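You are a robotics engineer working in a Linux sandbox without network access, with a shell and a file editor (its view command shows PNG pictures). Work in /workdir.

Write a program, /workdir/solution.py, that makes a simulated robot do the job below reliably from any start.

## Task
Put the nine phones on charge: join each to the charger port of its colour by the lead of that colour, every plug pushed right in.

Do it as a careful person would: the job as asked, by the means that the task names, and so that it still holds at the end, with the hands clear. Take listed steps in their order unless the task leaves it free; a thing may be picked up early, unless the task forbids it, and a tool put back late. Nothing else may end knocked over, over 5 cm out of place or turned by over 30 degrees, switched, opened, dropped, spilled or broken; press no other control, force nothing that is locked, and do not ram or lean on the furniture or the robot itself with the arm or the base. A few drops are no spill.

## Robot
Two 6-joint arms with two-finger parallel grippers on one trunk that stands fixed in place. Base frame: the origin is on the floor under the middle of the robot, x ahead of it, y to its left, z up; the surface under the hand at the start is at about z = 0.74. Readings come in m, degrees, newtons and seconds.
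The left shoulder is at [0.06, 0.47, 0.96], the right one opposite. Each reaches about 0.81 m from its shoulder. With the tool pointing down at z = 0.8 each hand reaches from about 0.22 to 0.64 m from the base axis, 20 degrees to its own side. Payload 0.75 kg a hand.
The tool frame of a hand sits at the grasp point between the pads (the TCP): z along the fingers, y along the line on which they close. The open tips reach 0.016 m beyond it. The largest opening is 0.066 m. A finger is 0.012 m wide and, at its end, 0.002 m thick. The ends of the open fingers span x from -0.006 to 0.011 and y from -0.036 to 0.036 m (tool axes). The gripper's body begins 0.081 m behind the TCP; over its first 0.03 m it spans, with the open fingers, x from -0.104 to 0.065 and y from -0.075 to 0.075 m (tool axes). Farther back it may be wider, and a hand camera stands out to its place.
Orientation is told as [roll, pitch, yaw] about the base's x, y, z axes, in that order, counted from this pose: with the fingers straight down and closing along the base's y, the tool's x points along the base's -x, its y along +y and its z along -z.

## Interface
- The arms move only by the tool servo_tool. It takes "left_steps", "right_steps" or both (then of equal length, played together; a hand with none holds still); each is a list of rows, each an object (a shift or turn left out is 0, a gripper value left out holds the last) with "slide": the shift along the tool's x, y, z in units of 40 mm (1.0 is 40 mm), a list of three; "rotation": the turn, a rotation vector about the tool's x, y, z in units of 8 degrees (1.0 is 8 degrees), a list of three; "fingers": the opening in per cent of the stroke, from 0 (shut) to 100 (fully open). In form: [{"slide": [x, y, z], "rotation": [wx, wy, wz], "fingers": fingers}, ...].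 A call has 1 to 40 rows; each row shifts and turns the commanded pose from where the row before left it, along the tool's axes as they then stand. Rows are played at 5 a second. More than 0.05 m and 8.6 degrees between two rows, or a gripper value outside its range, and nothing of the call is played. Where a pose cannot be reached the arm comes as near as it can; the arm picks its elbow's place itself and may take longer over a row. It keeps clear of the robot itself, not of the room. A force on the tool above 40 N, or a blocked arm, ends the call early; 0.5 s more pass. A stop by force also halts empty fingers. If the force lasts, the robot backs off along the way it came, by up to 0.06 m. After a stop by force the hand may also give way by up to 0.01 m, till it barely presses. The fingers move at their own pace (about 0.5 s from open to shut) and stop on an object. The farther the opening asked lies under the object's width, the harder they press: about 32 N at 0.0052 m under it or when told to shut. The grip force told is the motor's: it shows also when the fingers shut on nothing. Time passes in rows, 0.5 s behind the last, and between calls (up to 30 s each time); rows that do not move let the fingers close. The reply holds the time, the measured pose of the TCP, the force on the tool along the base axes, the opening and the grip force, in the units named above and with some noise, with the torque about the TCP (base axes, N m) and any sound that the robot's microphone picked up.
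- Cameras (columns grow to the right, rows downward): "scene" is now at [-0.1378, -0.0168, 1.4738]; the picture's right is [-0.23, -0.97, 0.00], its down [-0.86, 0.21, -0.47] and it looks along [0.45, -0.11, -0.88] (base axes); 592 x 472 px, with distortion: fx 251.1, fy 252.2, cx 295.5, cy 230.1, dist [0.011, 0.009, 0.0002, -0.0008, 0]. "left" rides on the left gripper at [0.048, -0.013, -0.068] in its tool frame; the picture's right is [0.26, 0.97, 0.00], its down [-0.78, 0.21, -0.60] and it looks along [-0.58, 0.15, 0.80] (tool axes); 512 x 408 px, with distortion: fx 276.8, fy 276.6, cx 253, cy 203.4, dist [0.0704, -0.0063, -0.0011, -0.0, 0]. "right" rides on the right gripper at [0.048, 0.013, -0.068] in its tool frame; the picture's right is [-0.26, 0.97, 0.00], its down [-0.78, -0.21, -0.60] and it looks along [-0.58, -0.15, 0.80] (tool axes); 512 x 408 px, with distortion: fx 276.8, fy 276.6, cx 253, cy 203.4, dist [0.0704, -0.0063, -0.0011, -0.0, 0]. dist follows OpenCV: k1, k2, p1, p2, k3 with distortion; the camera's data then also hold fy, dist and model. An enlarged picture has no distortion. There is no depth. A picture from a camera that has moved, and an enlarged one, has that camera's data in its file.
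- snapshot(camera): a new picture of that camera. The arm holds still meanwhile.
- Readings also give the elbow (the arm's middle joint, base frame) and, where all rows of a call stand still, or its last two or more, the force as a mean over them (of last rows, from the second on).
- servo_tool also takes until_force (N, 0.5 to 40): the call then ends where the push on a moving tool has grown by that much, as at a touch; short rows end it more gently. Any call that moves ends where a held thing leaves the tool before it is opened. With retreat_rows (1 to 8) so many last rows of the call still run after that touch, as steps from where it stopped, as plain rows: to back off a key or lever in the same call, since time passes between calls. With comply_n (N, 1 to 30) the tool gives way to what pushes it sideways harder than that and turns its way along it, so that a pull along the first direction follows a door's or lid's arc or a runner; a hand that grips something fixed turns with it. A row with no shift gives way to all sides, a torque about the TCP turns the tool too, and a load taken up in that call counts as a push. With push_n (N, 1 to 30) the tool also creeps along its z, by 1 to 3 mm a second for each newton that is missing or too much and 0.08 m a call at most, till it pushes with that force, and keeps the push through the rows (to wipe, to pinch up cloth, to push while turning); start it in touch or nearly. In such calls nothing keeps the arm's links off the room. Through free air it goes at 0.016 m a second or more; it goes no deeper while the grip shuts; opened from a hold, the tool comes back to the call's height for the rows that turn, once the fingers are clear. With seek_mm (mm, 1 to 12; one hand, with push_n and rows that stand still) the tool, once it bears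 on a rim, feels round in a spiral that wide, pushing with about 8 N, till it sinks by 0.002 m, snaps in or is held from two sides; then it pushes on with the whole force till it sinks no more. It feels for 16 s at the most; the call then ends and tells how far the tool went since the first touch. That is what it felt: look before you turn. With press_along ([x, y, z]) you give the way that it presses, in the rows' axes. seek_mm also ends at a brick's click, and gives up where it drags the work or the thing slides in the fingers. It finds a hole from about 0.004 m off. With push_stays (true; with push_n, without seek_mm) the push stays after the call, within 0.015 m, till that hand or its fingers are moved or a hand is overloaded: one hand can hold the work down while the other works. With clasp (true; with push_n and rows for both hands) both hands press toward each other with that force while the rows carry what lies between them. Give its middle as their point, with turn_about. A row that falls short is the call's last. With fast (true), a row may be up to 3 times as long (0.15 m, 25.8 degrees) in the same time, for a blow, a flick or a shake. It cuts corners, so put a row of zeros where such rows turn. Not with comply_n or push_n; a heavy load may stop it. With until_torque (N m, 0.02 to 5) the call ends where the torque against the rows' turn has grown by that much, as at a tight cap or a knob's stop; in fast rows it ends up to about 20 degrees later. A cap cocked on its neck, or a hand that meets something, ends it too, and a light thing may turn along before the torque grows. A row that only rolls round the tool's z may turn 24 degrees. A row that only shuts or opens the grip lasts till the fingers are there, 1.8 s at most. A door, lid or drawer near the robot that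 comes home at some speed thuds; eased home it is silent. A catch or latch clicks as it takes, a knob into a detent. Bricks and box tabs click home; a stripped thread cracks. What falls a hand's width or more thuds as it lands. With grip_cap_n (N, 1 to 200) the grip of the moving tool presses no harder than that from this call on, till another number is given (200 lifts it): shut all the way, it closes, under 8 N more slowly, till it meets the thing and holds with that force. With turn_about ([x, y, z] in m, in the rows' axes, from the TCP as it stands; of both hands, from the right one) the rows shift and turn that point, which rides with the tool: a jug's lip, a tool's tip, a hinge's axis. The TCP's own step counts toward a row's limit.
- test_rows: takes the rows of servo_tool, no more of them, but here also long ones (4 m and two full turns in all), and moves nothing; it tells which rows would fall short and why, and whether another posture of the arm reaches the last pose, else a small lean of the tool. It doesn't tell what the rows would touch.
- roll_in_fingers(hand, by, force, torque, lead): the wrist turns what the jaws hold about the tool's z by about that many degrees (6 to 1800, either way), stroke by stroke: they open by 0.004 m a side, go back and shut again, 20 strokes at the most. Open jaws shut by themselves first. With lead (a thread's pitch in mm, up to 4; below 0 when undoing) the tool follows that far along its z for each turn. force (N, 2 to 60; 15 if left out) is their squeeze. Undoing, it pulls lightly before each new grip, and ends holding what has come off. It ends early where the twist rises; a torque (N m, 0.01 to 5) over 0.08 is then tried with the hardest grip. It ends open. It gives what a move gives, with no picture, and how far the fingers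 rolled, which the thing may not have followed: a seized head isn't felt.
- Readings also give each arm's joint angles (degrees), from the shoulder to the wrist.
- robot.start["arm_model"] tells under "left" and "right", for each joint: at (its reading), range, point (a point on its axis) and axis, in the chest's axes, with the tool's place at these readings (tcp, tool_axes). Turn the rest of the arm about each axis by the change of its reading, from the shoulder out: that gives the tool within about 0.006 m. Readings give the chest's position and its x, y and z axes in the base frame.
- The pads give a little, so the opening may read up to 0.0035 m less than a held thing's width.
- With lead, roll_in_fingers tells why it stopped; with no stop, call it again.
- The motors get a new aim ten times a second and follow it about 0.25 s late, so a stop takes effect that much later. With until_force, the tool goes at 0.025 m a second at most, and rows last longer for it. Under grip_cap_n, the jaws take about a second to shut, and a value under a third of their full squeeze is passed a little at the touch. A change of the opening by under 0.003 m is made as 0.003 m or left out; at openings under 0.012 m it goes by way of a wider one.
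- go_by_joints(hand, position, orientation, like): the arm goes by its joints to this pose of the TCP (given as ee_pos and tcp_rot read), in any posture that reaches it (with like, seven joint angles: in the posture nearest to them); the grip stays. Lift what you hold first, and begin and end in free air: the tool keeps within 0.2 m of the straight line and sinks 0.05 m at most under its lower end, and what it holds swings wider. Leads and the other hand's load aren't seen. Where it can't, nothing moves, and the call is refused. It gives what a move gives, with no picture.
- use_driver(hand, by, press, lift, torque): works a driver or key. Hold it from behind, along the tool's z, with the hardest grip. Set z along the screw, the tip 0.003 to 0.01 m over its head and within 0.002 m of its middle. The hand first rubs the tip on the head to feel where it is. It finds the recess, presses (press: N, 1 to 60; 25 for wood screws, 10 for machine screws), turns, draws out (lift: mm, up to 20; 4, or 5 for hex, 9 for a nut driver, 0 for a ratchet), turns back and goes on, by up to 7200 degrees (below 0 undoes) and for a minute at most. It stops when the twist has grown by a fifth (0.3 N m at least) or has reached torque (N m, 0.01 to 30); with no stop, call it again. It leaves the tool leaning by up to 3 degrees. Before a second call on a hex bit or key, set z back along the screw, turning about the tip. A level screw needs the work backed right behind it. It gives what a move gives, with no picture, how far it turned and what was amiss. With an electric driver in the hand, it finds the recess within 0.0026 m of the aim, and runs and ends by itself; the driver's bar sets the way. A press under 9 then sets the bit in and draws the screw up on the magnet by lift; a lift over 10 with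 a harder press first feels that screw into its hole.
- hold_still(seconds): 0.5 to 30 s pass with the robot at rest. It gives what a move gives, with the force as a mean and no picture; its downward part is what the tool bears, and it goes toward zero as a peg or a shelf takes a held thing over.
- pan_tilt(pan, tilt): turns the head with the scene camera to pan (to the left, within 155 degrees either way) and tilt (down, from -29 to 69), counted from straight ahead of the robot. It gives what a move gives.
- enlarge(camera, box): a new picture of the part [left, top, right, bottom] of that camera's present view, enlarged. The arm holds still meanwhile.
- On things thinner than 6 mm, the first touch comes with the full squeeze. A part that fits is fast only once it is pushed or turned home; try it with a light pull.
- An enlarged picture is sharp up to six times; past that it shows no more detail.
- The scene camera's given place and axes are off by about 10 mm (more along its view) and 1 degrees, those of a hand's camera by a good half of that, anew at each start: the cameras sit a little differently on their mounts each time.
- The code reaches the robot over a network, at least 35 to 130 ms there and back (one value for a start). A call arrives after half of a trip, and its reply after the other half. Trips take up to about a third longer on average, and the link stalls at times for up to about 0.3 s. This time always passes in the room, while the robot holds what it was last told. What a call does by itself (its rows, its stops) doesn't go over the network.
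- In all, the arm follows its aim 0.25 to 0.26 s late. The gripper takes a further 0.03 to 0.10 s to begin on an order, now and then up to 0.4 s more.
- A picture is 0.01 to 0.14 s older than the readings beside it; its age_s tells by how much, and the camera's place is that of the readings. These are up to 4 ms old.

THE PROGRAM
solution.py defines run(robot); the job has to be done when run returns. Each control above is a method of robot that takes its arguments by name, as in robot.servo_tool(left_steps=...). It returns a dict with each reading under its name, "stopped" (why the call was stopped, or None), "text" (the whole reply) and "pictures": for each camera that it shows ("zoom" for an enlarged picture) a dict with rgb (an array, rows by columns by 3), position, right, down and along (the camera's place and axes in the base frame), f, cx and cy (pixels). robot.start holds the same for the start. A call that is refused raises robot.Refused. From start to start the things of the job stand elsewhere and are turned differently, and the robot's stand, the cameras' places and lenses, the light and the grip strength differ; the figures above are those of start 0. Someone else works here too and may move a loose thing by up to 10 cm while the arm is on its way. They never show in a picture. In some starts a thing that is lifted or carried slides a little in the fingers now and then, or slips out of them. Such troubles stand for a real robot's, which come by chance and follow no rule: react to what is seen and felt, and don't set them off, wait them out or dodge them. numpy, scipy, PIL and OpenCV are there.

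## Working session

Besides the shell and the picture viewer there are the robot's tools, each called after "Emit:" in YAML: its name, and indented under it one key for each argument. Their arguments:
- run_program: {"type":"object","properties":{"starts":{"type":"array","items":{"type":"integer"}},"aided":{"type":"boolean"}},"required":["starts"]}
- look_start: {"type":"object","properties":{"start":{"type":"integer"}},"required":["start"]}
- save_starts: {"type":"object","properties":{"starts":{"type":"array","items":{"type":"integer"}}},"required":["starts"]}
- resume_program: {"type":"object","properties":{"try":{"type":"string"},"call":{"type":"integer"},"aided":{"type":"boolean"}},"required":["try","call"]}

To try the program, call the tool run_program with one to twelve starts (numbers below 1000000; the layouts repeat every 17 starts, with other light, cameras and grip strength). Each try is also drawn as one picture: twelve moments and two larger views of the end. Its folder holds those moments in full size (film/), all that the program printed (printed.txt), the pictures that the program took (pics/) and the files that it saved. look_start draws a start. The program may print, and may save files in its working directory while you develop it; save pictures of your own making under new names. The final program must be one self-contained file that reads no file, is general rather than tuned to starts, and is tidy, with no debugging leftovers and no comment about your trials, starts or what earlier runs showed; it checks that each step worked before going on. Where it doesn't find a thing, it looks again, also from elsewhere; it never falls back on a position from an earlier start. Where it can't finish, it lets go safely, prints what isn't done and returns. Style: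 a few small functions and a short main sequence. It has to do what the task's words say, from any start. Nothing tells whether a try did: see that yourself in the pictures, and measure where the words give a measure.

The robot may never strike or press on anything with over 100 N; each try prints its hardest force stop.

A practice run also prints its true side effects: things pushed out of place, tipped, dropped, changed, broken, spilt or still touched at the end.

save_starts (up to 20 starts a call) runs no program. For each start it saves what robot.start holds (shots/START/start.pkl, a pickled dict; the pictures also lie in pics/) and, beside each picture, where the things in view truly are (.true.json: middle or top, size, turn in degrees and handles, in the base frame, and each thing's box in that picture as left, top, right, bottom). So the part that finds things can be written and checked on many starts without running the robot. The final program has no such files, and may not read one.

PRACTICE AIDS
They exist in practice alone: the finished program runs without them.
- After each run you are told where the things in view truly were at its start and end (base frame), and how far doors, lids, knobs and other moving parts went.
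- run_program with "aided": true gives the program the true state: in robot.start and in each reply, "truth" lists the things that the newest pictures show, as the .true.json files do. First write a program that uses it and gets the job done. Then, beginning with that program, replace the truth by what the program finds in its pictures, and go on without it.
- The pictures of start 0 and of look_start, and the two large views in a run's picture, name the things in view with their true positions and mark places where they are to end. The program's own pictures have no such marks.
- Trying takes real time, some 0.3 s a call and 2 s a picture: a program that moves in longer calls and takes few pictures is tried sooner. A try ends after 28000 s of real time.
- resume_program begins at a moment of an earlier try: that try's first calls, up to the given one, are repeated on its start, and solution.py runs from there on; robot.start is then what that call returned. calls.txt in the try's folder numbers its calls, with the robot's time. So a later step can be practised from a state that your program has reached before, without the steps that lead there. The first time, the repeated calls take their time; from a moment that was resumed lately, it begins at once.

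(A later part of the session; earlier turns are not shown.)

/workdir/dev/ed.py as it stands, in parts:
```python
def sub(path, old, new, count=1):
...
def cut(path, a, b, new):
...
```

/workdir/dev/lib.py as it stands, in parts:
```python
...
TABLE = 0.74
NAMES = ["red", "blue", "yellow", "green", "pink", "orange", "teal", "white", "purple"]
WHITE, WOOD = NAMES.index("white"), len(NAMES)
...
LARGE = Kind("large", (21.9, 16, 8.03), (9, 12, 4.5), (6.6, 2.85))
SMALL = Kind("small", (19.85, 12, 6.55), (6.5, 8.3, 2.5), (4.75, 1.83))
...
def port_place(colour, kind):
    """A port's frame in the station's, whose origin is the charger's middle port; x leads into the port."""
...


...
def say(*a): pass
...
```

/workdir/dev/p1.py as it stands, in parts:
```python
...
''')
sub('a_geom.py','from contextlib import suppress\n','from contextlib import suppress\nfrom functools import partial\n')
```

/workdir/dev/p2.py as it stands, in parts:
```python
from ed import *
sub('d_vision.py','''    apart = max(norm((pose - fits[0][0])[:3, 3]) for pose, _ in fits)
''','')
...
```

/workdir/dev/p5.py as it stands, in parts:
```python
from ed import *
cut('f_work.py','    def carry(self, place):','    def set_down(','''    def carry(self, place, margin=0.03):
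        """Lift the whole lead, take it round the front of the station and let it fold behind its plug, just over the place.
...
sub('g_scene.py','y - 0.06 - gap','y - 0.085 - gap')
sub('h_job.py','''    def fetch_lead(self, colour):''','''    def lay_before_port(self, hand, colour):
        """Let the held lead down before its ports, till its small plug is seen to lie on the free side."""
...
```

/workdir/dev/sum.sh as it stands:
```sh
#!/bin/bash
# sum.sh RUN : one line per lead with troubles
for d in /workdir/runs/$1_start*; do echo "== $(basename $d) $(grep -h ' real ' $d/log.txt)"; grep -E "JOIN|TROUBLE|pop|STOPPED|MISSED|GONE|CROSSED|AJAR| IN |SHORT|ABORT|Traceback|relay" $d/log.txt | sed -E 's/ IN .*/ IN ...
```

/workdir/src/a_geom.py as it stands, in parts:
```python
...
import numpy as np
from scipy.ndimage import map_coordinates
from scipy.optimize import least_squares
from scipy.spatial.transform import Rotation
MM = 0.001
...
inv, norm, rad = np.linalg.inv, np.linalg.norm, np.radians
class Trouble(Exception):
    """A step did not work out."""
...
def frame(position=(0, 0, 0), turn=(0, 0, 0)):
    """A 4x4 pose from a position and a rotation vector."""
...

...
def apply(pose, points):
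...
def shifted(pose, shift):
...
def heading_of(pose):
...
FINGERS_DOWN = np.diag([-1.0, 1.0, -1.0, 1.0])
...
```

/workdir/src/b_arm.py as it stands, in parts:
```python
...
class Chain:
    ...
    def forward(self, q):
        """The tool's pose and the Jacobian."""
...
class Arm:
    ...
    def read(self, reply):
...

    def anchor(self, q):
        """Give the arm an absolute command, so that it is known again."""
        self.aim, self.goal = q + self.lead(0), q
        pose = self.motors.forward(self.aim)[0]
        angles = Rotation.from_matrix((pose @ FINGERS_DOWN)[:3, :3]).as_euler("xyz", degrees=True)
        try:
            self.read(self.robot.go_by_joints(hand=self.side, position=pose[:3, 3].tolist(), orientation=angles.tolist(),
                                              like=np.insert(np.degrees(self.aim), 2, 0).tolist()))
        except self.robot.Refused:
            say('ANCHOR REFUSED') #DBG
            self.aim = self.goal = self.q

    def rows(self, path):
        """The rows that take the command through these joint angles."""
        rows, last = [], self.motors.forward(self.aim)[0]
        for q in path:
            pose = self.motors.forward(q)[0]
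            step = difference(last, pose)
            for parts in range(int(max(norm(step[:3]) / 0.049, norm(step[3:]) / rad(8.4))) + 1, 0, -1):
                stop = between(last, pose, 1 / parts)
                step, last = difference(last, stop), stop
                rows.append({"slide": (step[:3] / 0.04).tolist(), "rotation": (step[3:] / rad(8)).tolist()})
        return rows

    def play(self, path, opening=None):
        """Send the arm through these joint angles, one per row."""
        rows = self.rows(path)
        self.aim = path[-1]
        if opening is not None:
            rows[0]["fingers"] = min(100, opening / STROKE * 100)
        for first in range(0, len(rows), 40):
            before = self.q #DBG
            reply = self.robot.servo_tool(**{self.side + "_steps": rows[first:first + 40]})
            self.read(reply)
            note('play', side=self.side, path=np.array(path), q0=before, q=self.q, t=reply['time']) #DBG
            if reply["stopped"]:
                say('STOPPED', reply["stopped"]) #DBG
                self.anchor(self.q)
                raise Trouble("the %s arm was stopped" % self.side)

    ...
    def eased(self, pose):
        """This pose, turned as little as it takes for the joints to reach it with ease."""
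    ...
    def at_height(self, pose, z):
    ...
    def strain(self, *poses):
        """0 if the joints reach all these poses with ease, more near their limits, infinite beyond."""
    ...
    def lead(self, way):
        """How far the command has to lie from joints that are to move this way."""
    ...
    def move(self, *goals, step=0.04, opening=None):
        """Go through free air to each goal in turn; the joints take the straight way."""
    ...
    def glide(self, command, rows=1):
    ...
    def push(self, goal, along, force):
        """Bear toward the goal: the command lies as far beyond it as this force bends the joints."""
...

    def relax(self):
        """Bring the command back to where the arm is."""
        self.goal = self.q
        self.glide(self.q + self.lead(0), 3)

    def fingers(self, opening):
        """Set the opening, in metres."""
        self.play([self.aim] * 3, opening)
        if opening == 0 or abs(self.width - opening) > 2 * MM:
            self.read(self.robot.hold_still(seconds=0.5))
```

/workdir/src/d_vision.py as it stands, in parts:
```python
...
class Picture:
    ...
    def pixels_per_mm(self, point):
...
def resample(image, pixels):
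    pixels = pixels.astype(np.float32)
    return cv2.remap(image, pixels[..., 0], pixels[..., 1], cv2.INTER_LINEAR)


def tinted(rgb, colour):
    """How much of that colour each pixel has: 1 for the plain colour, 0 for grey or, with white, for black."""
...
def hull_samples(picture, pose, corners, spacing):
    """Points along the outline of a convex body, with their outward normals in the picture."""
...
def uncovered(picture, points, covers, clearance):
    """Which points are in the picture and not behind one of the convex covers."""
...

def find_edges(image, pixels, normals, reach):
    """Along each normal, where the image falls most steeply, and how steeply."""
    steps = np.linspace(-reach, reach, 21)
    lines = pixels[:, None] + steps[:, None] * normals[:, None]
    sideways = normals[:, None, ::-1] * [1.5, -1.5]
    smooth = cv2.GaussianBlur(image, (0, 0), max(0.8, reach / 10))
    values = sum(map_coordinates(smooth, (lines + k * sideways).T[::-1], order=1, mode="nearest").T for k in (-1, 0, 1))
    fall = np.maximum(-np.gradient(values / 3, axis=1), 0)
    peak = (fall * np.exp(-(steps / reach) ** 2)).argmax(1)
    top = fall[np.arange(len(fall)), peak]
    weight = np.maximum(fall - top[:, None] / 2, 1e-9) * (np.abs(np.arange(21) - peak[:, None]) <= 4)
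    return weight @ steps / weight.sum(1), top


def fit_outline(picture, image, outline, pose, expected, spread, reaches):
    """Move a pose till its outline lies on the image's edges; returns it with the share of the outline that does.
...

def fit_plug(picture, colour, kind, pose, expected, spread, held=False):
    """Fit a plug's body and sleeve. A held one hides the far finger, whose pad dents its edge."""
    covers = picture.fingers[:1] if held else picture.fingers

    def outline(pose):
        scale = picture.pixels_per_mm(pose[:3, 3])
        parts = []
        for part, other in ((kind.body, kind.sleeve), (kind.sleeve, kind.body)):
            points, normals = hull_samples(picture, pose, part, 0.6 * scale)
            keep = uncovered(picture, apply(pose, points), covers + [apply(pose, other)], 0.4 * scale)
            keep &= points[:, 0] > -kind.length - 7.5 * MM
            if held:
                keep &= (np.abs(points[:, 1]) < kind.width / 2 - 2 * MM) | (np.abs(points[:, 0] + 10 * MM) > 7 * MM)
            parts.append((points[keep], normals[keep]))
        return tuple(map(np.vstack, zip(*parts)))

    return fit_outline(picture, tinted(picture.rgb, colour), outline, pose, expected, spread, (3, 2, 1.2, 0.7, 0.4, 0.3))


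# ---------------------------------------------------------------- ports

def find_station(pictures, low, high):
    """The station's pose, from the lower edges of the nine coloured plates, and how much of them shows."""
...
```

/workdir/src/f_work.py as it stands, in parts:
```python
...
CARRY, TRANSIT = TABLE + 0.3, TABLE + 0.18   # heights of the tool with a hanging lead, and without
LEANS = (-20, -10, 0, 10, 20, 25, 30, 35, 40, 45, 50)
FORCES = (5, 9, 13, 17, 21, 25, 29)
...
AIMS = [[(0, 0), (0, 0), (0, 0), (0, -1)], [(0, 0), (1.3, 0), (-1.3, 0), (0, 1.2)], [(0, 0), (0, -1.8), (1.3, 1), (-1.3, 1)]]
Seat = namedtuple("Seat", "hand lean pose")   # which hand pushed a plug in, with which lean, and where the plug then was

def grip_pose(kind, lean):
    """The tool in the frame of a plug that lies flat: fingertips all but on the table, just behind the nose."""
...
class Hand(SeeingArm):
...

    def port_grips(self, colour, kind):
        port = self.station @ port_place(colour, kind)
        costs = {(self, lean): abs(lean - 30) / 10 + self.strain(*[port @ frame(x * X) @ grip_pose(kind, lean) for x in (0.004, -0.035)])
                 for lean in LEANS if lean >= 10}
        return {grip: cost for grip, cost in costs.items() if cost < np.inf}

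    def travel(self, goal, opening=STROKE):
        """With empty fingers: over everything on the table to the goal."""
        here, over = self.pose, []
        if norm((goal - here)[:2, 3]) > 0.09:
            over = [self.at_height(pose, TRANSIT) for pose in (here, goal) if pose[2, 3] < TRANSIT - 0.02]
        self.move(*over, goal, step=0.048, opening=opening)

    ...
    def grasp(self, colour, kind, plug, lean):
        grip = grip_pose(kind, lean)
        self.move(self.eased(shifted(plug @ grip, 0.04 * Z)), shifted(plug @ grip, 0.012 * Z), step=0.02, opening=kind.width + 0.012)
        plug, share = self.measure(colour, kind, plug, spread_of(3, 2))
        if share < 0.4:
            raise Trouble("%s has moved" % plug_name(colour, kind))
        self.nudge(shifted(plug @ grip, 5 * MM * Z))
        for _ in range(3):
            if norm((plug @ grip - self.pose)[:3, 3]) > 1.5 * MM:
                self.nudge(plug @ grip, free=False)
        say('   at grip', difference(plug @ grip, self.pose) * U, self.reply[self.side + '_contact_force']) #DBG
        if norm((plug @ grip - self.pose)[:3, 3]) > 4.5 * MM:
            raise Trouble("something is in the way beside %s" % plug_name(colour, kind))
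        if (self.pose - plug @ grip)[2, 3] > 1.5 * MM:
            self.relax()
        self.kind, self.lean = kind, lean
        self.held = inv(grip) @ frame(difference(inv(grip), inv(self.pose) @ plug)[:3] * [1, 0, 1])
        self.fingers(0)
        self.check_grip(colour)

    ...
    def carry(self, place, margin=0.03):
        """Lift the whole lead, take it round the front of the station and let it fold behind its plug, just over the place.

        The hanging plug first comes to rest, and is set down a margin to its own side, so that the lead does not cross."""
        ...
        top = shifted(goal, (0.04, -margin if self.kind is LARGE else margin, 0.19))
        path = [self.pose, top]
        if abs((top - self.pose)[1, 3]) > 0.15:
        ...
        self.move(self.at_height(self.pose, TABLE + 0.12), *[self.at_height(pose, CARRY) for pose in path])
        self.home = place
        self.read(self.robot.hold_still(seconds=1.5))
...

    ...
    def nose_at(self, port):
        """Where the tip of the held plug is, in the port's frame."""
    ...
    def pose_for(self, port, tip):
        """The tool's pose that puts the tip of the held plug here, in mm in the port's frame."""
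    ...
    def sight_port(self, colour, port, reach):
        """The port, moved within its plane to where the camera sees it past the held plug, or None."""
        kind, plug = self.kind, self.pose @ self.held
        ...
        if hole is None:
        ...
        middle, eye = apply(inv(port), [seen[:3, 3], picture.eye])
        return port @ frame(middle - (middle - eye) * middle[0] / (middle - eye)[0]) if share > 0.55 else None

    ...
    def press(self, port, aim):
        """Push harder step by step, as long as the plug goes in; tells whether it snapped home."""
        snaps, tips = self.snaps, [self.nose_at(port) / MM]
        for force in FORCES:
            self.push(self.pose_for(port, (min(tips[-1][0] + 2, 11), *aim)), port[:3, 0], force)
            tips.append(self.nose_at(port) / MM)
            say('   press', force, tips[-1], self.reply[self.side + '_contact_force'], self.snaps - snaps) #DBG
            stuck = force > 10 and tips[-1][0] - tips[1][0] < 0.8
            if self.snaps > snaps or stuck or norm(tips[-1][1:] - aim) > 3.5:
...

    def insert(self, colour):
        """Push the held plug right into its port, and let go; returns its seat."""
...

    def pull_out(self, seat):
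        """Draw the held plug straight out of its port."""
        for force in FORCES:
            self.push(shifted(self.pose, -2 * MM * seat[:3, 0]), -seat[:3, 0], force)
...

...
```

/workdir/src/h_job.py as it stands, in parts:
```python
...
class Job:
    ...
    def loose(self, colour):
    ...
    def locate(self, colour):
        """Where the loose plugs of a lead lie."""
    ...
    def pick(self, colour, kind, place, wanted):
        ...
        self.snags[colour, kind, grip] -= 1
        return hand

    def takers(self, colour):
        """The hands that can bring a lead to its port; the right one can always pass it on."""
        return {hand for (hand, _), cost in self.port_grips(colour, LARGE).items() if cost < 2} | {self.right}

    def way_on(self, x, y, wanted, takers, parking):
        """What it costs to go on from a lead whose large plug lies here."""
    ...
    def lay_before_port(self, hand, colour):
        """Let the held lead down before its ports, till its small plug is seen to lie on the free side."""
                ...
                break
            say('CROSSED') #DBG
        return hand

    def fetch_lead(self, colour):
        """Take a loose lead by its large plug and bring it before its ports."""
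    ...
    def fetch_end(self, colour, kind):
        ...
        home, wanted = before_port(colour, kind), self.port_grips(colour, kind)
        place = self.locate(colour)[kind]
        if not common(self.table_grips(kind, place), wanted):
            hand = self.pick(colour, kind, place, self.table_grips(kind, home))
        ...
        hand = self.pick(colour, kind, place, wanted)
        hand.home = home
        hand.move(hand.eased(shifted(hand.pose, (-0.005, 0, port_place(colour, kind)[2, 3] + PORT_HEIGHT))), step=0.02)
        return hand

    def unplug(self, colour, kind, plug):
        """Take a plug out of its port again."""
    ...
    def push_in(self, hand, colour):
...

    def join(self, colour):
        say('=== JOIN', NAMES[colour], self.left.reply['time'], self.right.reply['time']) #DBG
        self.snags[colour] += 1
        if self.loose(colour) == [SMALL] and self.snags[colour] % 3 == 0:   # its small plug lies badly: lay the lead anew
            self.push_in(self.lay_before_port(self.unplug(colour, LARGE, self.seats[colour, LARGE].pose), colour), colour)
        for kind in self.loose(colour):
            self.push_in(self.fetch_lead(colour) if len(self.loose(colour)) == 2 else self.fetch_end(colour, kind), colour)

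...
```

```bash
cd /workdir/dev; cat > p6.py <<'EOF'
from ed import *
# vision
cut('d_vision.py','def find_edges(','    peak = (fall','''def find_edges(image, pixels, normals, reach):
    """Along each normal, where a grey image falls most steeply or a coloured one changes most, and by how much."""
    steps = np.linspace(-reach, reach, 21)
    lines = pixels[:, None] + steps[:, None] * normals[:, None]
    sideways = normals[:, None, ::-1] * [1.5, -1.5]
    smooth = cv2.GaussianBlur(image, (0, 0), max(0.8, reach / 10))
    slope = np.gradient(sum(resample(smooth, lines + k * sideways) for k in (-1, 0, 1)), axis=1)
    fall = norm(slope, axis=2) if image.ndim == 3 else np.maximum(-slope, 0)
''')
sub('d_vision.py','cv2.INTER_LINEAR)','cv2.INTER_LINEAR, borderMode=cv2.BORDER_REPLICATE)')
sub('d_vision.py','from_never','',0) if False else None
sub('a_geom.py','from scipy.ndimage import map_coordinates\n','')
cut('d_vision.py','def fit_plug(','\n\n# ---------------------------------------------------------------- ports','''def fit_plug(picture, colour, kind, pose, expected, spread, held=False):
    """Fit a plug's body and sleeve; a held plug hides the far finger.

    Left out are the flanks, which mirror what lies beside them, and the edges that the fingers' pads dent."""
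    covers = picture.fingers[:1] if held else picture.fingers

    def outline(pose):
        scale = picture.pixels_per_mm(pose[:3, 3])
        parts = []
        for part, other in ((kind.body, kind.sleeve), (kind.sleeve, kind.body)):
            points, normals = hull_samples(picture, pose, part, 0.6 * scale)
            x, y, z = points.T
            flank = (z < kind.height / 2 - 2 * MM) & (x > 0.4 * MM - kind.length)
            dented = held & (np.abs(x + 10 * MM) < 7 * MM)
            keep = (x > -kind.length - 7.5 * MM) & ~((np.abs(y) > kind.width / 2 - 1.9 * MM) & (flank | dented))
            keep &= uncovered(picture, apply(pose, points), covers + [apply(pose, other)], 0.4 * scale)
            parts.append((points[keep], normals[keep]))
        return tuple(map(np.vstack, zip(*parts)))

    image = np.log(picture.rgb + 0.3) if colour == WHITE else tinted(picture.rgb, colour)
    return fit_outline(picture, image, outline, pose, expected, spread, (3, 2, 1.2, 0.7, 0.4, 0.3))
''')
# arm
cut('b_arm.py','    def anchor(','    def rows(','''    def anchor(self, q):
        """Give the arm an absolute command, as the robot may have dropped the last one."""
        command, self.goal = q + self.lead(0), q
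        pose = self.motors.forward(command)[0]
        angles = Rotation.from_matrix((pose @ FINGERS_DOWN)[:3, :3]).as_euler("xyz", degrees=True)
        try:
            self.read(self.robot.go_by_joints(hand=self.side, position=pose[:3, 3].tolist(), orientation=angles.tolist(),
                                              like=np.insert(np.degrees(command), 2, 0).tolist()))
            self.aim = command
        except self.robot.Refused:
            say('ANCHOR REFUSED') #DBG
            self.glide(command, 3)

    def relax(self):
        """Bring the command back to where the arm is."""
        self.anchor(self.q)

    def give_up(self, reason):
        self.aim = self.q
        self.relax()
        raise Trouble("the %s arm %s" % (self.side, reason))

''')
cut('b_arm.py','''    def relax(self):
        """Bring the command back to where the arm is."""
        self.goal = self.q''','    def fingers(','')
sub('b_arm.py','''                self.anchor(self.q)
                raise Trouble("the %s arm was stopped" % self.side)''','''                self.give_up("was stopped")''')
sub('b_arm.py','''            self.anchor(self.q)
            raise Trouble("the %s arm fell short" % self.side)''','''            self.give_up("fell short")''')
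# work
sub('f_work.py','''Seat = namedtuple''','''SUNK = 1.5 * MM   # how far behind its rim, as the camera measures it, a port meets the plug
Seat = namedtuple''')
cut('f_work.py','    def port_grips(','    def travel(','''    def port_grips(self, colour, kind):
        """How awkward each possible grip is at a port. A lead is laid badly if the hand has to turn right for it."""
        port, costs = self.station @ port_place(colour, kind), {}
        for lean in LEANS[3:]:
            grip = grip_pose(kind, lean)
            cost = abs(lean - 30) / 10 + self.strain(*[port @ frame(x * X) @ grip for x in (0.004, -0.035)])
            if cost < np.inf:
                turn = heading_of(self.eased(shifted(port @ grip, (0, -0.07, 0.21))) @ inv(grip)) if kind is LARGE else 0
                costs[self, lean] = cost + max(0, -turn) / rad(6)
        return costs

''')
cut('f_work.py','''        path = [self.pose, top]''','''        self.home = place''','''        lane = [shifted(end, min(0, self.station[0, 3] - LANE - end[0, 3]) * X) for end in (self.pose, top)]
        self.move(self.at_height(self.pose, TABLE + 0.12), *[self.at_height(pose, CARRY) for pose in (self.pose, *lane, top)])
''')
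sub('f_work.py','LEANS = (','LANE = 0.07                                  # how far before the charger a hanging lead clears the joined ones\nLEANS = (')
sub('f_work.py','''        """The port, moved within its plane to where the camera sees it past the held plug, or None."""''','''        """The port, moved to where the camera sees it past the held plug, or None."""''')
sub('f_work.py','''        return port @ frame(middle - (middle - eye) * middle[0] / (middle - eye)[0]) if share > 0.55 else None''',
'''        depth = np.clip(middle[0] + SUNK, -3 * MM, 4 * MM) * (share > 0.75)
        return port @ frame(middle + (middle - eye) * (depth - middle[0]) / (middle - eye)[0]) if share > 0.55 else None''')
sub('f_work.py','''        snaps, tips = self.snaps, [self.nose_at(port) / MM]''','''        snaps, pops, tips = self.snaps, self.pops, [self.nose_at(port) / MM]''')
sub('f_work.py','''stuck = force > 10 and tips[-1][0] - tips[1][0] < 0.8''','''stuck = tips[-1][0] - tips[1][0] < (force - 9.5) / 7 and force > 10''')
sub('f_work.py','''        self.relax()
        return self.snaps > snaps''','''        self.relax()
        return self.snaps - snaps > self.pops - pops''')
cut('f_work.py','    def pull_out(','        for force in FORCES:\n            self.push(shifted','''    def pull_out(self, seat):
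        """Draw the held plug straight out of its port."""
''')
# job
sub('h_job.py','''        return {hand for (hand, _), cost in self.port_grips(colour, LARGE).items() if cost < 2} | {self.right}''',
'''        costs = self.port_grips(colour, LARGE)
        return {hand for (hand, _), cost in costs.items() if cost < max(2, min(costs.values()) + 0.1)} | {self.right}''')
sub('h_job.py','''                break
            say('CROSSED') #DBG
        return hand
''','''                return hand
            say('CROSSED') #DBG
        self.snags.update([(colour, "crossed")] + 4 * [(colour, LARGE, (hand, hand.lean))])
        if self.snags[colour, "crossed"] < 3:
            raise Trouble("the %s lead lies crossed" % NAMES[colour])
        return hand
''')
sub('h_job.py','''        place = self.locate(colour)[kind]
''','''        self.snags[colour, "end"] += 1
        place = self.locate(colour)[kind]
''')
sub('h_job.py','''        hand.home = home
''','''        hand.home, self.snags[colour, "end"] = home, 0
''')
cut('h_job.py','''        self.snags[colour] += 1''','''        for kind in self.loose(colour):
            self.push_in(self.fetch_lead''','''        if self.loose(colour) == [SMALL] and self.snags[colour, "end"] >= 3:
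            self.lay_anew(colour)
''')
sub('h_job.py','''    def join(self''','''    def lay_anew(self, colour):
        """Take out the large plug of a lead whose small one cannot be taken up, and begin with that lead again."""
        seat, self.snags[colour, "end"] = self.seats[colour, LARGE].pose, 0
        hand = self.unplug(colour, LARGE, seat)
        hand.move(hand.eased(hand.pose_for(seat, (-25, -70, 0))), step=0.02)
        self.push_in(self.lay_before_port(hand, colour), colour)

    def join(self''')
EOF
python p6.py; cd ..; ./build.sh dev; cd dev; python a30.py | tail -12; python mock.py
```

```text
/024_start38:597 orange small right [-0.26 -3.13 -0.01 -3.32 -0.27  0.99  0.99  1.  ]
/024_start38:688 teal small right [ 12.69 -11.02   6.43  -7.38  -0.6    0.44   0.69   0.92]
/024_start38:1007 yellow small left [-4.3  -0.85 -4.15 -0.8  -0.33  0.82  0.77  0.96]
/024_start42:632 green small right [-1.62  0.61 -2.01  0.34  0.35  0.63  0.71  0.87]
/024_start42:989 white small right [-1.64  0.09 -1.64 -0.69  3.51  0.97  0.97  0.64]
/024_start54:362 yellow small left [-2.63 -2.86 -2.63 -1.9  -0.04  1.    0.99  1.  ]
/028_start54:173 red small left [-1.65 -3.4  -1.6  -2.57 -0.7   1.    0.99  1.  ]
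/028_start54:290 blue small left [-0.81 -3.71 -0.86 -3.25 -0.81  0.99  0.97  0.86]
/028_start54:968 white small right [ 3.94 -4.64 -1.17 -2.86  1.02  0.62  0.98  0.92]
/028_start63:1062 teal large right [ 0.95 -2.51  0.08 -1.88  9.54  0.98  0.5   0.9 ]
/028_start63:1213 white large right [-0.74  0.58  0.13  0.48  1.94  0.99  0.98  0.68]
119 mean [-0.2  -0.99 -0.5  -0.75  0.67  0.98  0.96  0.94] sd [1.65 1.49 1.06 1.08 1.66 0.07 0.07 0.07] min [0.44 0.5  0.64]
0 [ 0.48 -0.07] seated 18 relays 8 t 831 cpu 20 room 0 l30/40 l30/40 l30/40 l30/40 r30/40 l30/22 r20/40 r30/40 r30/40 r30/40 r30/40 r30/40 r10/40 r30/40 r30/40 r30/40 r20/40 r30/40
     white True 1.7 large [ 0.21 -0.39] | yellow True 13.8 large [-0.06  0.04] | yellow True 3.2 large [ 0.18 -0.49] | orange True 13.6 large [-0.06  0.04] | orange True 3.7 large [-0.09 -0.28] | teal True 12.7 large [-0.06  0.06] | teal True 5.7 large [-0.06 -0.48] | blue False 1.7 large [-0.06  0.06] [] 
1 [0.48 0.03] seated 18 relays 8 t 841 cpu 19 room 0 l30/40 l20/40 l30/40 l25/40 l30/40 l25/40 l30/40 l30/40 r30/40 l30/40 r25/40 r35/40 r10/40 r30/40 r30/40 r30/40 r30/40 r30/40
     pink True 3.3 large [ 0.24 -0.41] | white True 5.1 small [ 0.21 -0.33] | orange True 12.9 large [-0.06 -0.01] | orange True 3.4 large [ 0.15 -0.49] | teal True 13.7 large [-0.06 -0.01] | teal True 6.6 large [-0.03 -0.49] | blue False 0.9 large [-0.06 -0.01] | green False 1.5 large [-0.06 -0.01] [] 
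2 [ 0.43 -0.02] seated 18 relays 6 t 779 cpu 18 room 0 l10/40 l20/40 l30/40 l25/40 l35/40 l30/40 r20/40 l30/40 r35/40 r30/40 r10/40 r30/40 r30/40 r30/40 r30/40 r30/40 r10/40 r30/40
     white True 2.2 large [ 0.24 -0.49] | orange True 13.1 large [-0.06  0.  ] | orange True 6.4 large [ 0.03 -0.49] | teal True 12.7 large [-0.06  0.  ] | teal True 9.0 large [-0.09 -0.32] | blue False 0.9 large [-0.06  0.  ] [] 
3 [0.48 0.03] seated 18 relays 8 t 833 cpu 19 room 0 l30/40 l20/40 l30/40 l25/40 l10/40 l30/40 l30/40 l30/40 r30/40 l30/40 r20/40 r35/40 r10/40 r30/40 r30/40 r30/40 r10/40 r30/40
     white True 1.8 large [ 0.21 -0.48] | orange True 12.3 large [-0.06 -0.01] | orange True 5.8 large [ 0.06 -0.41] | teal True 12.3 large [-0.06 -0.01] | teal True 7.6 large [-0.03 -0.49] | blue False 0.3 large [-0.06 -0.01] | green False 0.3 large [-0.06 -0.01] | pink False 3.6 large [-0.06 -0.04] [] 
4 [0.48 0.03] seated 18 relays 8 t 831 cpu 21 room 0 l10/40 l25/40 l30/40 l25/40 l10/40 l30/40 l30/40 l30/40 r30/40 l30/40 r20/40 r35/40 r10/40 r30/40 r30/40 r30/40 r30/40 r30/40
     pink True 3.6 large [ 0.24 -0.49] | white True 3.4 large [ 0.18 -0.28] | orange True 14.8 large [-0.06 -0.01] | orange True 6.7 large [ 0.03 -0.34] | teal True 12.3 large [-0.06 -0.01] | teal True 6.4 large [-0.03 -0.47] | blue False 0.3 large [-0.06 -0.01] | green False 0.4 large [-0.06 -0.01] [] 
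5 [ 0.48 -0.06] seated 18 relays 7 t 814 cpu 19 room 0 l30/40 l30/40 l30/40 l30/40 r30/40 l30/40 r25/40 r35/40 r30/40 r30/40 r20/40 r30/40 r30/40 r30/40 r30/40 r30/40 r30/40 r30/40
     white True 1.7 large [ 0.21 -0.41] | orange True 12.8 large [-0.06  0.04] | orange True 3.7 large [ 0.09 -0.49] | teal True 13.0 large [-0.06  0.06] | teal True 6.5 large [ 0.24 -0.49] | blue False 1.9 large [-0.06  0.04] | yellow False 4.4 large [-0.09  0.04] [] 
6 [0.48 0.03] seated 18 relays 9 t 856 cpu 20 room 0 l10/40 l20/40 l30/40 l25/40 l35/40 l25/40 l30/40 l30/40 r30/40 l30/40 r30/40 r35/40 r30/40 r30/40 r20/40 r30/40 r30/40 r30/40
     orange True 12.4 large [-0.06 -0.03] | orange True 1.7 large [ 0.18 -0.42] | teal True 12.4 large [-0.06 -0.03] | teal True 3.1 large [-0.09 -0.38] | white True 12.4 large [-0.06 -0.01] | white True 5.7 large [ 0.09 -0.49] | blue False 0.4 large [-0.06 -0.01] | green False 1.6 large [-0.06 -0.01] | purple True 1.0 large [-0.09 -0.28] [] 
7 [ 0.48 -0.01] seated 18 relays 7 t 805 cpu 17 room 0 l20/40 l25/40 l30/40 l30/40 l30/40 l30/40 r30/40 l30/22 r10/40 r30/40 r30/40 r30/40 r10/40 r30/40 r30/40 r30/40 r10/40 r30/40
     white True 1.7 large [ 0.24 -0.38] | orange True 12.3 large [-0.06  0.  ] | orange True 1.8 large [ 0.21 -0.49] | teal True 16.0 large [-0.06  0.  ] | teal True 5.8 large [-0.03 -0.49] | blue False 0.4 large [-0.06  0.  ] | green False 3.3 large [-0.06  0.  ] [] 
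8 [ 0.48 -0.12] seated 18 relays 7 t 812 cpu 18 room 0 l30/40 l30/40 r20/40 l40/22 r30/40 r30/40 r30/40 r30/40 r10/40 r30/40 r35/40 r30/40 r30/40 r30/40 r20/40 r30/40 r30/22 r25/40
     yellow True 13.4 large [-0.06  0.1 ] | yellow True 1.9 large [ 0.24 -0.28] | orange True 12.6 large [-0.06  0.1 ] | orange True 2.5 large [-0.06 -0.49] | teal True 12.5 large [-0.06  0.1 ] | teal True 5.7 large [ 0.24 -0.49] | white True 5.1 large [ 0.09 -0.28] [] 
9 [0.48 0.03] seated 18 relays 8 t 829 cpu 19 room 0 l30/40 l20/40 l30/40 l25/40 l30/40 l25/40 l30/40 l30/40 r30/40 l30/40 r20/40 r35/40 r10/40 r30/40 r30/40 r30/40 r10/40 r30/40
     white True 3.0 large [ 0.18 -0.48] | orange True 12.4 large [-0.06 -0.01] | orange True 4.3 large [ 0.03 -0.39] | teal True 12.4 large [-0.06 -0.01] | teal True 6.5 large [-0.06 -0.49] | blue False 0.5 large [-0.06 -0.01] | green False 0.3 large [-0.06 -0.01] | pink False 3.6 large [-0.06 -0.04] [] 
10 [0.48 0.03] seated 18 relays 7 t 810 cpu 18 room 0 l30/40 l20/40 l30/40 l25/40 l30/40 l30/40 l30/40 l30/40 r35/40 l30/40 r25/40 r35/40 r10/40 r30/40 r30/40 r30/40 r30/40 r30/40
     white True 1.7 large [ 0.24 -0.41] | orange True 12.3 large [-0.06 -0.01] | orange True 3.4 large [ 0.15 -0.49] | teal True 12.7 large [-0.06 -0.01] | teal True 7.6 large [-0.03 -0.49] | blue False 1.0 large [-0.06 -0.01] | green False 1.1 large [-0.06 -0.01] [] 
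11 [0.48 0.03] seated 18 relays 8 t 838 cpu 19 room 0 l30/40 l20/40 l30/40 l25/40 l25/40 l30/40 l30/40 l30/40 r30/40 l30/40 r30/40 r35/40 r30/40 r30/40 r20/40 r30/40 r35/40 r30/40
     pink True 3.4 large [ 0.21 -0.43] | white True 10.9 small [ 0.06 -0.53] | orange True 13.7 large [-0.06 -0.01] | orange True 4.6 large [-0.06 -0.39] | teal True 13.2 large [-0.06 -0.01] | teal True 9.2 large [ 0.12 -0.28] | blue False 0.5 large [-0.06 -0.01] | green False 1.9 large [-0.06 -0.01] [] 
12 [0.48 0.08] seated 18 relays 6 t 781 cpu 18 room 0 l30/40 l20/40 l30/40 l20/40 l10/40 l25/40 l30/40 l25/40 l30/40 l30/40 l20/40 l30/22 r30/40 r30/40 r35/40 r30/40 r30/40 r30/40
     teal True 12.5 large [-0.06 -0.06] | teal True 1.7 large [ 0.18 -0.47] | white True 11.5 small [ 0.24 -0.38] | blue False 3.3 small [-0.06 -0.06] | green False 1.0 large [-0.06 -0.07] | pink False 0.9 large [-0.06 -0.06] [] 
13 [ 0.48 -0.02] seated 18 relays 7 t 814 cpu 17 room 0 l30/40 l25/40 l30/40 l25/40 l30/40 l30/40 r30/40 l35/22 r30/40 r30/40 r30/40 r30/40 r20/40 r30/40 r20/40 r30/40 r30/40 r30/40
     orange True 12.3 large [-0.06  0.  ] | orange True 1.7 large [ 0.21 -0.43] | teal True 14.0 large [-0.06  0.03] | teal True 5.7 large [ 0.06 -0.49] | white True 12.3 large [-0.06  0.  ] | white True 6.6 large [ 0.06 -0.41] | blue False 1.0 large [-0.06  0.  ] [] 
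14 [0.48 0.03] seated 18 relays 8 t 824 cpu 17 room 0 l10/40 l20/40 l30/40 l25/40 l10/40 l30/40 l30/40 l30/40 r30/40 l30/40 r30/40 r35/40 r20/40 r30/40 r30/40 r30/40 r30/40 r30/40
     white True 2.6 large [ 0.21 -0.38] | orange True 12.5 large [-0.06 -0.01] | orange True 1.9 large [ 0.24 -0.49] | teal True 12.9 large [-0.06 -0.01] | teal True 5.1 large [ 0.06 -0.32] | blue False 3.3 small [-0.06 -0.04] | green False 2.0 large [-0.06 -0.04] | purple False 3.3 large [-0.06 -0.21] [] 
15 [0.48 0.03] seated 18 relays 8 t 838 cpu 17 room 0 l30/40 l20/40 l30/40 l25/40 l10/40 l30/40 l30/40 l30/40 r30/40 l30/40 r30/40 r35/40 r20/40 r30/40 r20/40 r30/40 r25/40 r30/40
     orange True 12.3 large [-0.06 -0.01] | orange True 1.7 large [ 0.21 -0.45] | teal True 12.8 large [-0.06 -0.01] | teal True 4.2 large [ 0.06 -0.36] | white True 12.6 large [-0.06 -0.01] | white True 6.2 large [ 0.06 -0.49] | blue False 0.3 large [-0.06 -0.01] | green False 1.3 large [-0.06 -0.01] [] 
16 [ 0.44 -0.12] seated 18 relays 8 t 829 cpu 18 room 0 l30/40 l30/40 r10/40 l30/22 r30/40 r30/40 r20/40 r30/40 r10/40 r30/40 r30/40 r30/40 r20/40 r30/40 r30/40 r30/40 r30/40 r30/40
     yellow True 15.1 large [-0.06  0.12] | yellow True 1.4 large [-0.09 -0.49] | orange True 13.6 large [-0.06  0.09] | orange True 1.8 large [ 0.24 -0.43] | teal True 12.5 large [-0.06  0.09] | teal True 4.5 large [ 0.09 -0.49] | white True 3.9 large [-0.09 -0.49] | purple False 4.4 large [-0.09 -0.21] [] 
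```

```bash
cd /workdir
cp -r src old/src_029
```

```text
(no output)
```

Emit:
run_program:
  starts: [68,73,74,75]

```text
start 68: the program ran to its end; ended at 678 s after 712 calls; force stops 0; side effects: ch pink lead c is still touched; picture: runs/029_start68/film.png
truly, at the start (base frame, m): red charging lead middle [0.26, 0.075, 0.742]; red large plug middle [0.326, 0.123, 0.744], turned -69.0 degrees; red small plug middle [0.34, 0.083, 0.743], turned -69.0 degrees; blue charging lead middle [0.572, -0.361, 0.742]; blue large plug middle [0.65, -0.335, 0.744], turned -86.0 degrees; blue small plug middle [0.651, -0.377, 0.743], turned -86.0 degrees; yellow charging lead middle [0.312, 0.298, 0.742]; yellow large plug middle [0.392, 0.316, 0.744], turned -93.0 degrees; yellow small plug middle [0.388, 0.274, 0.743], turned -92.0 degrees; green charging lead middle [0.425, -0.475, 0.742]; green large plug middle [0.497, -0.435, 0.744], turned -76.0 degrees; green small plug middle [0.505, -0.476, 0.743], turned -76.0 degrees; pink charging lead middle [0.272, -0.255, 0.742]; pink large plug middle [0.347, -0.224, 0.744], turned -82.0 degrees; pink small plug middle [0.351, -0.266, 0.743], turned -82.0 degrees; orange charging lead middle [0.615, 0.234, 0.742]
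truly, at the end (base frame, m): red charging lead middle [0.422, 0.08, 0.772]; red large plug middle [0.47, 0.102, 0.762], turned -90.0 degrees; red small plug middle [0.51, 0.102, 0.797], turned -90.0 degrees; blue charging lead middle [0.453, 0.033, 0.798]; blue large plug middle [0.469, 0.059, 0.762], turned -90.0 degrees; blue small plug middle [0.55, 0.059, 0.835], turned -90.0 degrees; yellow charging lead middle [0.312, 0.298, 0.742]; yellow large plug middle [0.392, 0.316, 0.744], turned -93.0 degrees; yellow small plug middle [0.388, 0.274, 0.743], turned -92.0 degrees; green charging lead middle [0.453, -0.041, 0.791]; green large plug middle [0.469, -0.027, 0.762], turned -90.0 degrees; pink charging lead middle [0.409, -0.087, 0.769]; pink large plug middle [0.469, -0.07, 0.762], turned -90.0 degrees; pink small plug middle [0.493, -0.074, 0.794], turned -89.0 degrees; orange charging lead middle [0.615, 0.234, 0.742]; orange large plug middle [0.696, 0.243, 0.744], turned -99.0 degrees
aborted

start 73: the program ran to its end; ended at 1072 s after 1088 calls; force stops 0; side effects: none; picture: runs/029_start73/film.png
truly, at the start (base frame, m): red charging lead middle [0.295, 0.07, 0.742]; red large plug middle [0.36, 0.12, 0.744], turned -67.0 degrees; red small plug middle [0.374, 0.081, 0.743], turned -67.0 degrees; blue charging lead middle [0.414, -0.357, 0.745]; blue large plug middle [0.489, -0.324, 0.744], turned -82.0 degrees; blue small plug middle [0.492, -0.366, 0.743], turned -82.0 degrees; yellow charging lead middle [0.306, 0.385, 0.742]; yellow large plug middle [0.385, 0.364, 0.744], turned -119.0 degrees; yellow small plug middle [0.362, 0.329, 0.743], turned -119.0 degrees; green charging lead middle [0.543, -0.387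, 0.742]; green large plug middle [0.615, -0.349, 0.744], turned -77.0 degrees; green small plug middle [0.623, -0.391, 0.743], turned -77.0 degrees; pink charging lead middle [0.319, -0.285, 0.742]; pink large plug middle [0.394, -0.317, 0.744], turned -128.0 degrees; pink small plug middle [0.366, -0.349, 0.743], turned -128.0 degrees; orange charging lead middle [0.579, 0.187, 0.742]
truly, at the end (base frame, m): red charging lead middle [0.42, 0.084, 0.772]; red large plug middle [0.47, 0.102, 0.762], turned -90.0 degrees; red small plug middle [0.51, 0.102, 0.797], turned -90.0 degrees; blue charging lead middle [0.457, 0.046, 0.803]; blue large plug middle [0.47, 0.059, 0.762], turned -90.0 degrees; yellow charging lead middle [0.426, -0.005, 0.761]; yellow large plug middle [0.47, 0.016, 0.762], turned -90.0 degrees; yellow small plug middle [0.51, 0.016, 0.796], turned -90.0 degrees; green charging lead middle [0.453, -0.053, 0.792]; green large plug middle [0.469, -0.027, 0.762], turned -90.0 degrees; pink charging lead middle [0.574, -0.37, 0.743]; pink large plug middle [0.662, -0.354, 0.745], turned -96.0 degrees; pink small plug middle [0.632, -0.432, 0.743], turned -120.0 degrees; orange charging lead middle [0.327, -0.582, 0.743]; orange large plug middle [0.41, -0.567, 0.745], turned -95.0 degrees; orange small plug middle [0.393, -0.638, 0.743], turned -112.0 degrees
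aborted

start 74: the program ran to its end; ended at 1895 s after 1850 calls; force stops 1, the hardest at 40 N; side effects: none; picture: runs/029_start74/film.png
truly, at the start (base frame, m): red charging lead middle [0.281, 0.351, 0.742]; red large plug middle [0.362, 0.342, 0.744], turned -111.0 degrees; red small plug middle [0.345, 0.304, 0.743], turned -111.0 degrees; blue charging lead middle [0.449, -0.294, 0.742]; blue large plug middle [0.528, -0.272, 0.744], turned -89.0 degrees; blue small plug middle [0.526, -0.314, 0.743], turned -89.0 degrees; yellow charging lead middle [0.351, 0.383, 0.742]; yellow large plug middle [0.421, 0.415, 0.744], turned -70.0 degrees; yellow small plug middle [0.433, 0.374, 0.743], turned -70.0 degrees; green charging lead middle [0.625, -0.311, 0.742]; green large plug middle [0.706, -0.304, 0.744], turned -100.0 degrees; green small plug middle [0.697, -0.345, 0.743], turned -100.0 degrees; pink charging lead middle [0.234, -0.219, 0.741]; pink large plug middle [0.316, -0.214, 0.744], turned -102.0 degrees; pink small plug middle [0.305, -0.255, 0.743], turned -102.0 degrees; orange charging lead middle [0.565, 0.301, 0.742]
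truly, at the end (base frame, m): red charging lead middle [0.421, 0.181, 0.773]; red large plug middle [0.469, 0.202, 0.762], turned -90.0 degrees; red small plug middle [0.51, 0.201, 0.797], turned -90.0 degrees; blue charging lead middle [0.453, 0.148, 0.791]; blue large plug middle [0.47, 0.159, 0.762], turned -90.0 degrees; blue small plug middle [0.55, 0.159, 0.835], turned -90.0 degrees; yellow charging lead middle [0.385, 0.103, 0.747]; yellow large plug middle [0.469, 0.116, 0.762], turned -90.0 degrees; green charging lead middle [0.39, 0.036, 0.749]; green large plug middle [0.47, 0.073, 0.762], turned -90.0 degrees; pink charging lead middle [0.421, 0.01, 0.77]; pink large plug middle [0.469, 0.03, 0.762], turned -91.0 degrees; pink small plug middle [0.51, 0.03, 0.796], turned -90.0 degrees; orange charging lead middle [0.453, -0.028, 0.789]; orange large plug middle [0.469, -0.013, 0.762], turned -90.0 degrees; orange small plug middle [0.55, -0.013, 0.835], turned -90.0 degrees
aborted

start 75: the program ran to its end; ended at 1899 s after 1844 calls; force stops 1, the hardest at 40 N; side effects: ch teal lead a is still touched; picture: runs/029_start75/film.png
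truly, at the start (base frame, m): red charging lead middle [0.34, 0.243, 0.742]; red large plug middle [0.421, 0.231, 0.744], turned -114.0 degrees; red small plug middle [0.402, 0.193, 0.743], turned -114.0 degrees; blue charging lead middle [0.503, -0.295, 0.742]; blue large plug middle [0.584, -0.292, 0.744], turned -103.0 degrees; blue small plug middle [0.573, -0.332, 0.743], turned -103.0 degrees; yellow charging lead middle [0.47, 0.376, 0.742]; yellow large plug middle [0.544, 0.411, 0.744], turned -79.0 degrees; yellow small plug middle [0.549, 0.369, 0.743], turned -79.0 degrees; green charging lead middle [0.435, -0.418, 0.742]; green large plug middle [0.498, -0.366, 0.744], turned -66.0 degrees; green small plug middle [0.514, -0.406, 0.743], turned -66.0 degrees; pink charging lead middle [0.333, -0.308, 0.742]; pink large plug middle [0.4, -0.261, 0.744], turned -70.0 degrees; pink small plug middle [0.412, -0.301, 0.743], turned -70.0 degrees; orange charging lead middle [0.555, 0.317, 0.742]
truly, at the end (base frame, m): red charging lead middle [0.421, 0.131, 0.771]; red large plug middle [0.469, 0.152, 0.762], turned -90.0 degrees; red small plug middle [0.51, 0.152, 0.797], turned -90.0 degrees; blue charging lead middle [0.455, 0.095, 0.791]; blue large plug middle [0.469, 0.109, 0.762], turned -90.0 degrees; blue small plug middle [0.55, 0.109, 0.835], turned -90.0 degrees; yellow charging lead middle [0.422, 0.045, 0.769]; yellow large plug middle [0.469, 0.067, 0.762], turned -90.0 degrees; yellow small plug middle [0.51, 0.066, 0.797], turned -90.0 degrees; green charging lead middle [0.455, 0.011, 0.794]; green large plug middle [0.47, 0.023, 0.762], turned -90.0 degrees; green small plug middle [0.55, 0.024, 0.835], turned -90.0 degrees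; pink charging lead middle [0.423, -0.042, 0.77]; pink large plug middle [0.469, -0.02, 0.762], turned -90.0 degrees; pink small plug middle [0.51, -0.02, 0.797], turned -90.0 degrees; orange charging lead middle [0.391, -0.099, 0.746]
aborted
```

```bash
cd /workdir; dev/sum.sh 029
```

```text
== 029_start68 712 real 1229 cpu 68
(white) (yellow) 79 ! yellow large is not where it was (yellow) 92 ! yellow large is not where it was (yellow) 105 ! yellow small is not where it was (yellow) 118 ! yellow large is not where it was (yellow) 131 ! yellow small is not where it was 132 red: + m + 223 blue: (blue) + m m m m m + 385 yellow: (yellow) 395 ! yellow large is not where it was 396 yellow: (yellow) 405 ! yellow large is not where it was 406 yellow: (yellow) 415 ! yellow small is not where it was 416 yellow: (yellow) 425 ! yellow large is not where it was 426 yellow: (yellow) 435 ! yellow small is not where it was 436 green: + + 517 pink: + m m m m m m m m m m m m 712 ! pink small does not go in 712 ABORTED 
== 029_start73 1088 real 2043 cpu 80
(white) (yellow) (yellow) (orange) (orange) (teal) (teal) 214 red: m m + m m m m m + 375 blue: (blue) + + 477 yellow: + m m + 577 green: m + m m m m m m m m 748 TROUBLE a pose is out of the right arm's reach 755 green: m m m m m m m m 867 TROUBLE a pose is out of the right arm's reach 874 green: m m m m m m m m m m + 1009 pink: 1016 TROUBLE no hand can take the teal lead 1016 pink: 1022 TROUBLE no hand can take the teal lead 1022 pink: 1028 TROUBLE no hand can take the teal lead 1028 pink: 1034 TROUBLE no hand can take the teal lead 1034 pink: 1040 TROUBLE no hand can take the teal lead 1040 orange: (pink) 1070 TROUBLE no hand can take the teal lead 1070 orange: 1076 TROUBLE no hand can take the teal lead 1076 orange: 1082 TROUBLE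 no hand can take the teal lead 1082 orange: 1088 TROUBLE no hand can take the teal lead 1088 ABORTED 
== 029_start74 1850 real 3471 cpu 87
(white) (white) (orange) (orange) (teal) (teal) 187 red: + m + 272 blue: (blue) + m + 388 yellow: + m m m m m m m m m m m m 585 ! yellow small does not go in 592 yellow: m m m m m m m m m m m m 733 ! yellow small does not go in 740 yellow: m m m m m m m m m m m m 882 ! yellow small does not go in 889 yellow: 901 TROUBLE something is in the way beside the yellow small 902 yellow: m m m m m m m m m m m m 1044 ! yellow small does not go in 1051 green: (green) 1066 TROUBLE something is in the way beside the green large 1067 green: (green) + m m m 1194 STOPPED stopped in row 2 (left hand): the force on the tool passed its limit at 40 N 1195 ! left arm was stopped 1197 TEXT 1238.8 heard: pop 1202 green: 1225 ! port for the green small is not in view 1232 green: 1255 ! port for the green small is not in view 1262 green: m m m m m m m m m m m m 1416 ! green small does not go in 1435 pink: + m m m m m m m + 1586 orange: + m m m m m m + 1728 teal: + m m + 1830 white: (purple) 1849 STOPPED stopped in row 6 (right hand): the held thing left the tool; the commanded po 1850 ! right arm was stopped 1850 ABORTED 
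== 029_start75 1844 real 3480 cpu 90
(white) (orange) (orange) (teal) (teal) 169 red: 188 CROSSED + m m + 270 blue: (blue) + m + 385 yellow: 404 STOPPED stopped in row 8 (left hand): the held thing left the tool; the commanded pose 405 ! left arm was stopped 408 yellow: + m + 497 green: (green) + m m + 616 pink: m + m + 716 orange: + m m m m m m m m m m m m 906 ! orange small does not go in 913 orange: m m m m m m m m 1021 STOPPED stopped in row 1 (right hand): the force on the tool passed its limit at 40 N 1022 ! right arm was stopped 1029 orange: m m m m m m m m 1129 TROUBLE a pose is out of the right arm's reach 1136 orange: m m m m m m m m 1246 TROUBLE a pose is out of the right arm's reach 1253 orange: m m m m 1314 ! orange small sits badly in the fingers 1321 teal: 1350 ! port for the teal large is not in view 1357 teal: m m m m m m m m m m m m 1516 ! teal large does not go in 1523 teal: m m m m m m m m 1642 ! port for the teal large is not in view 1649 teal: m m m m m m m m m m m m 1808 ! teal large does not go in 1815 teal: 1844 ! port for the teal large is not in view 1844 ABORTED 
```

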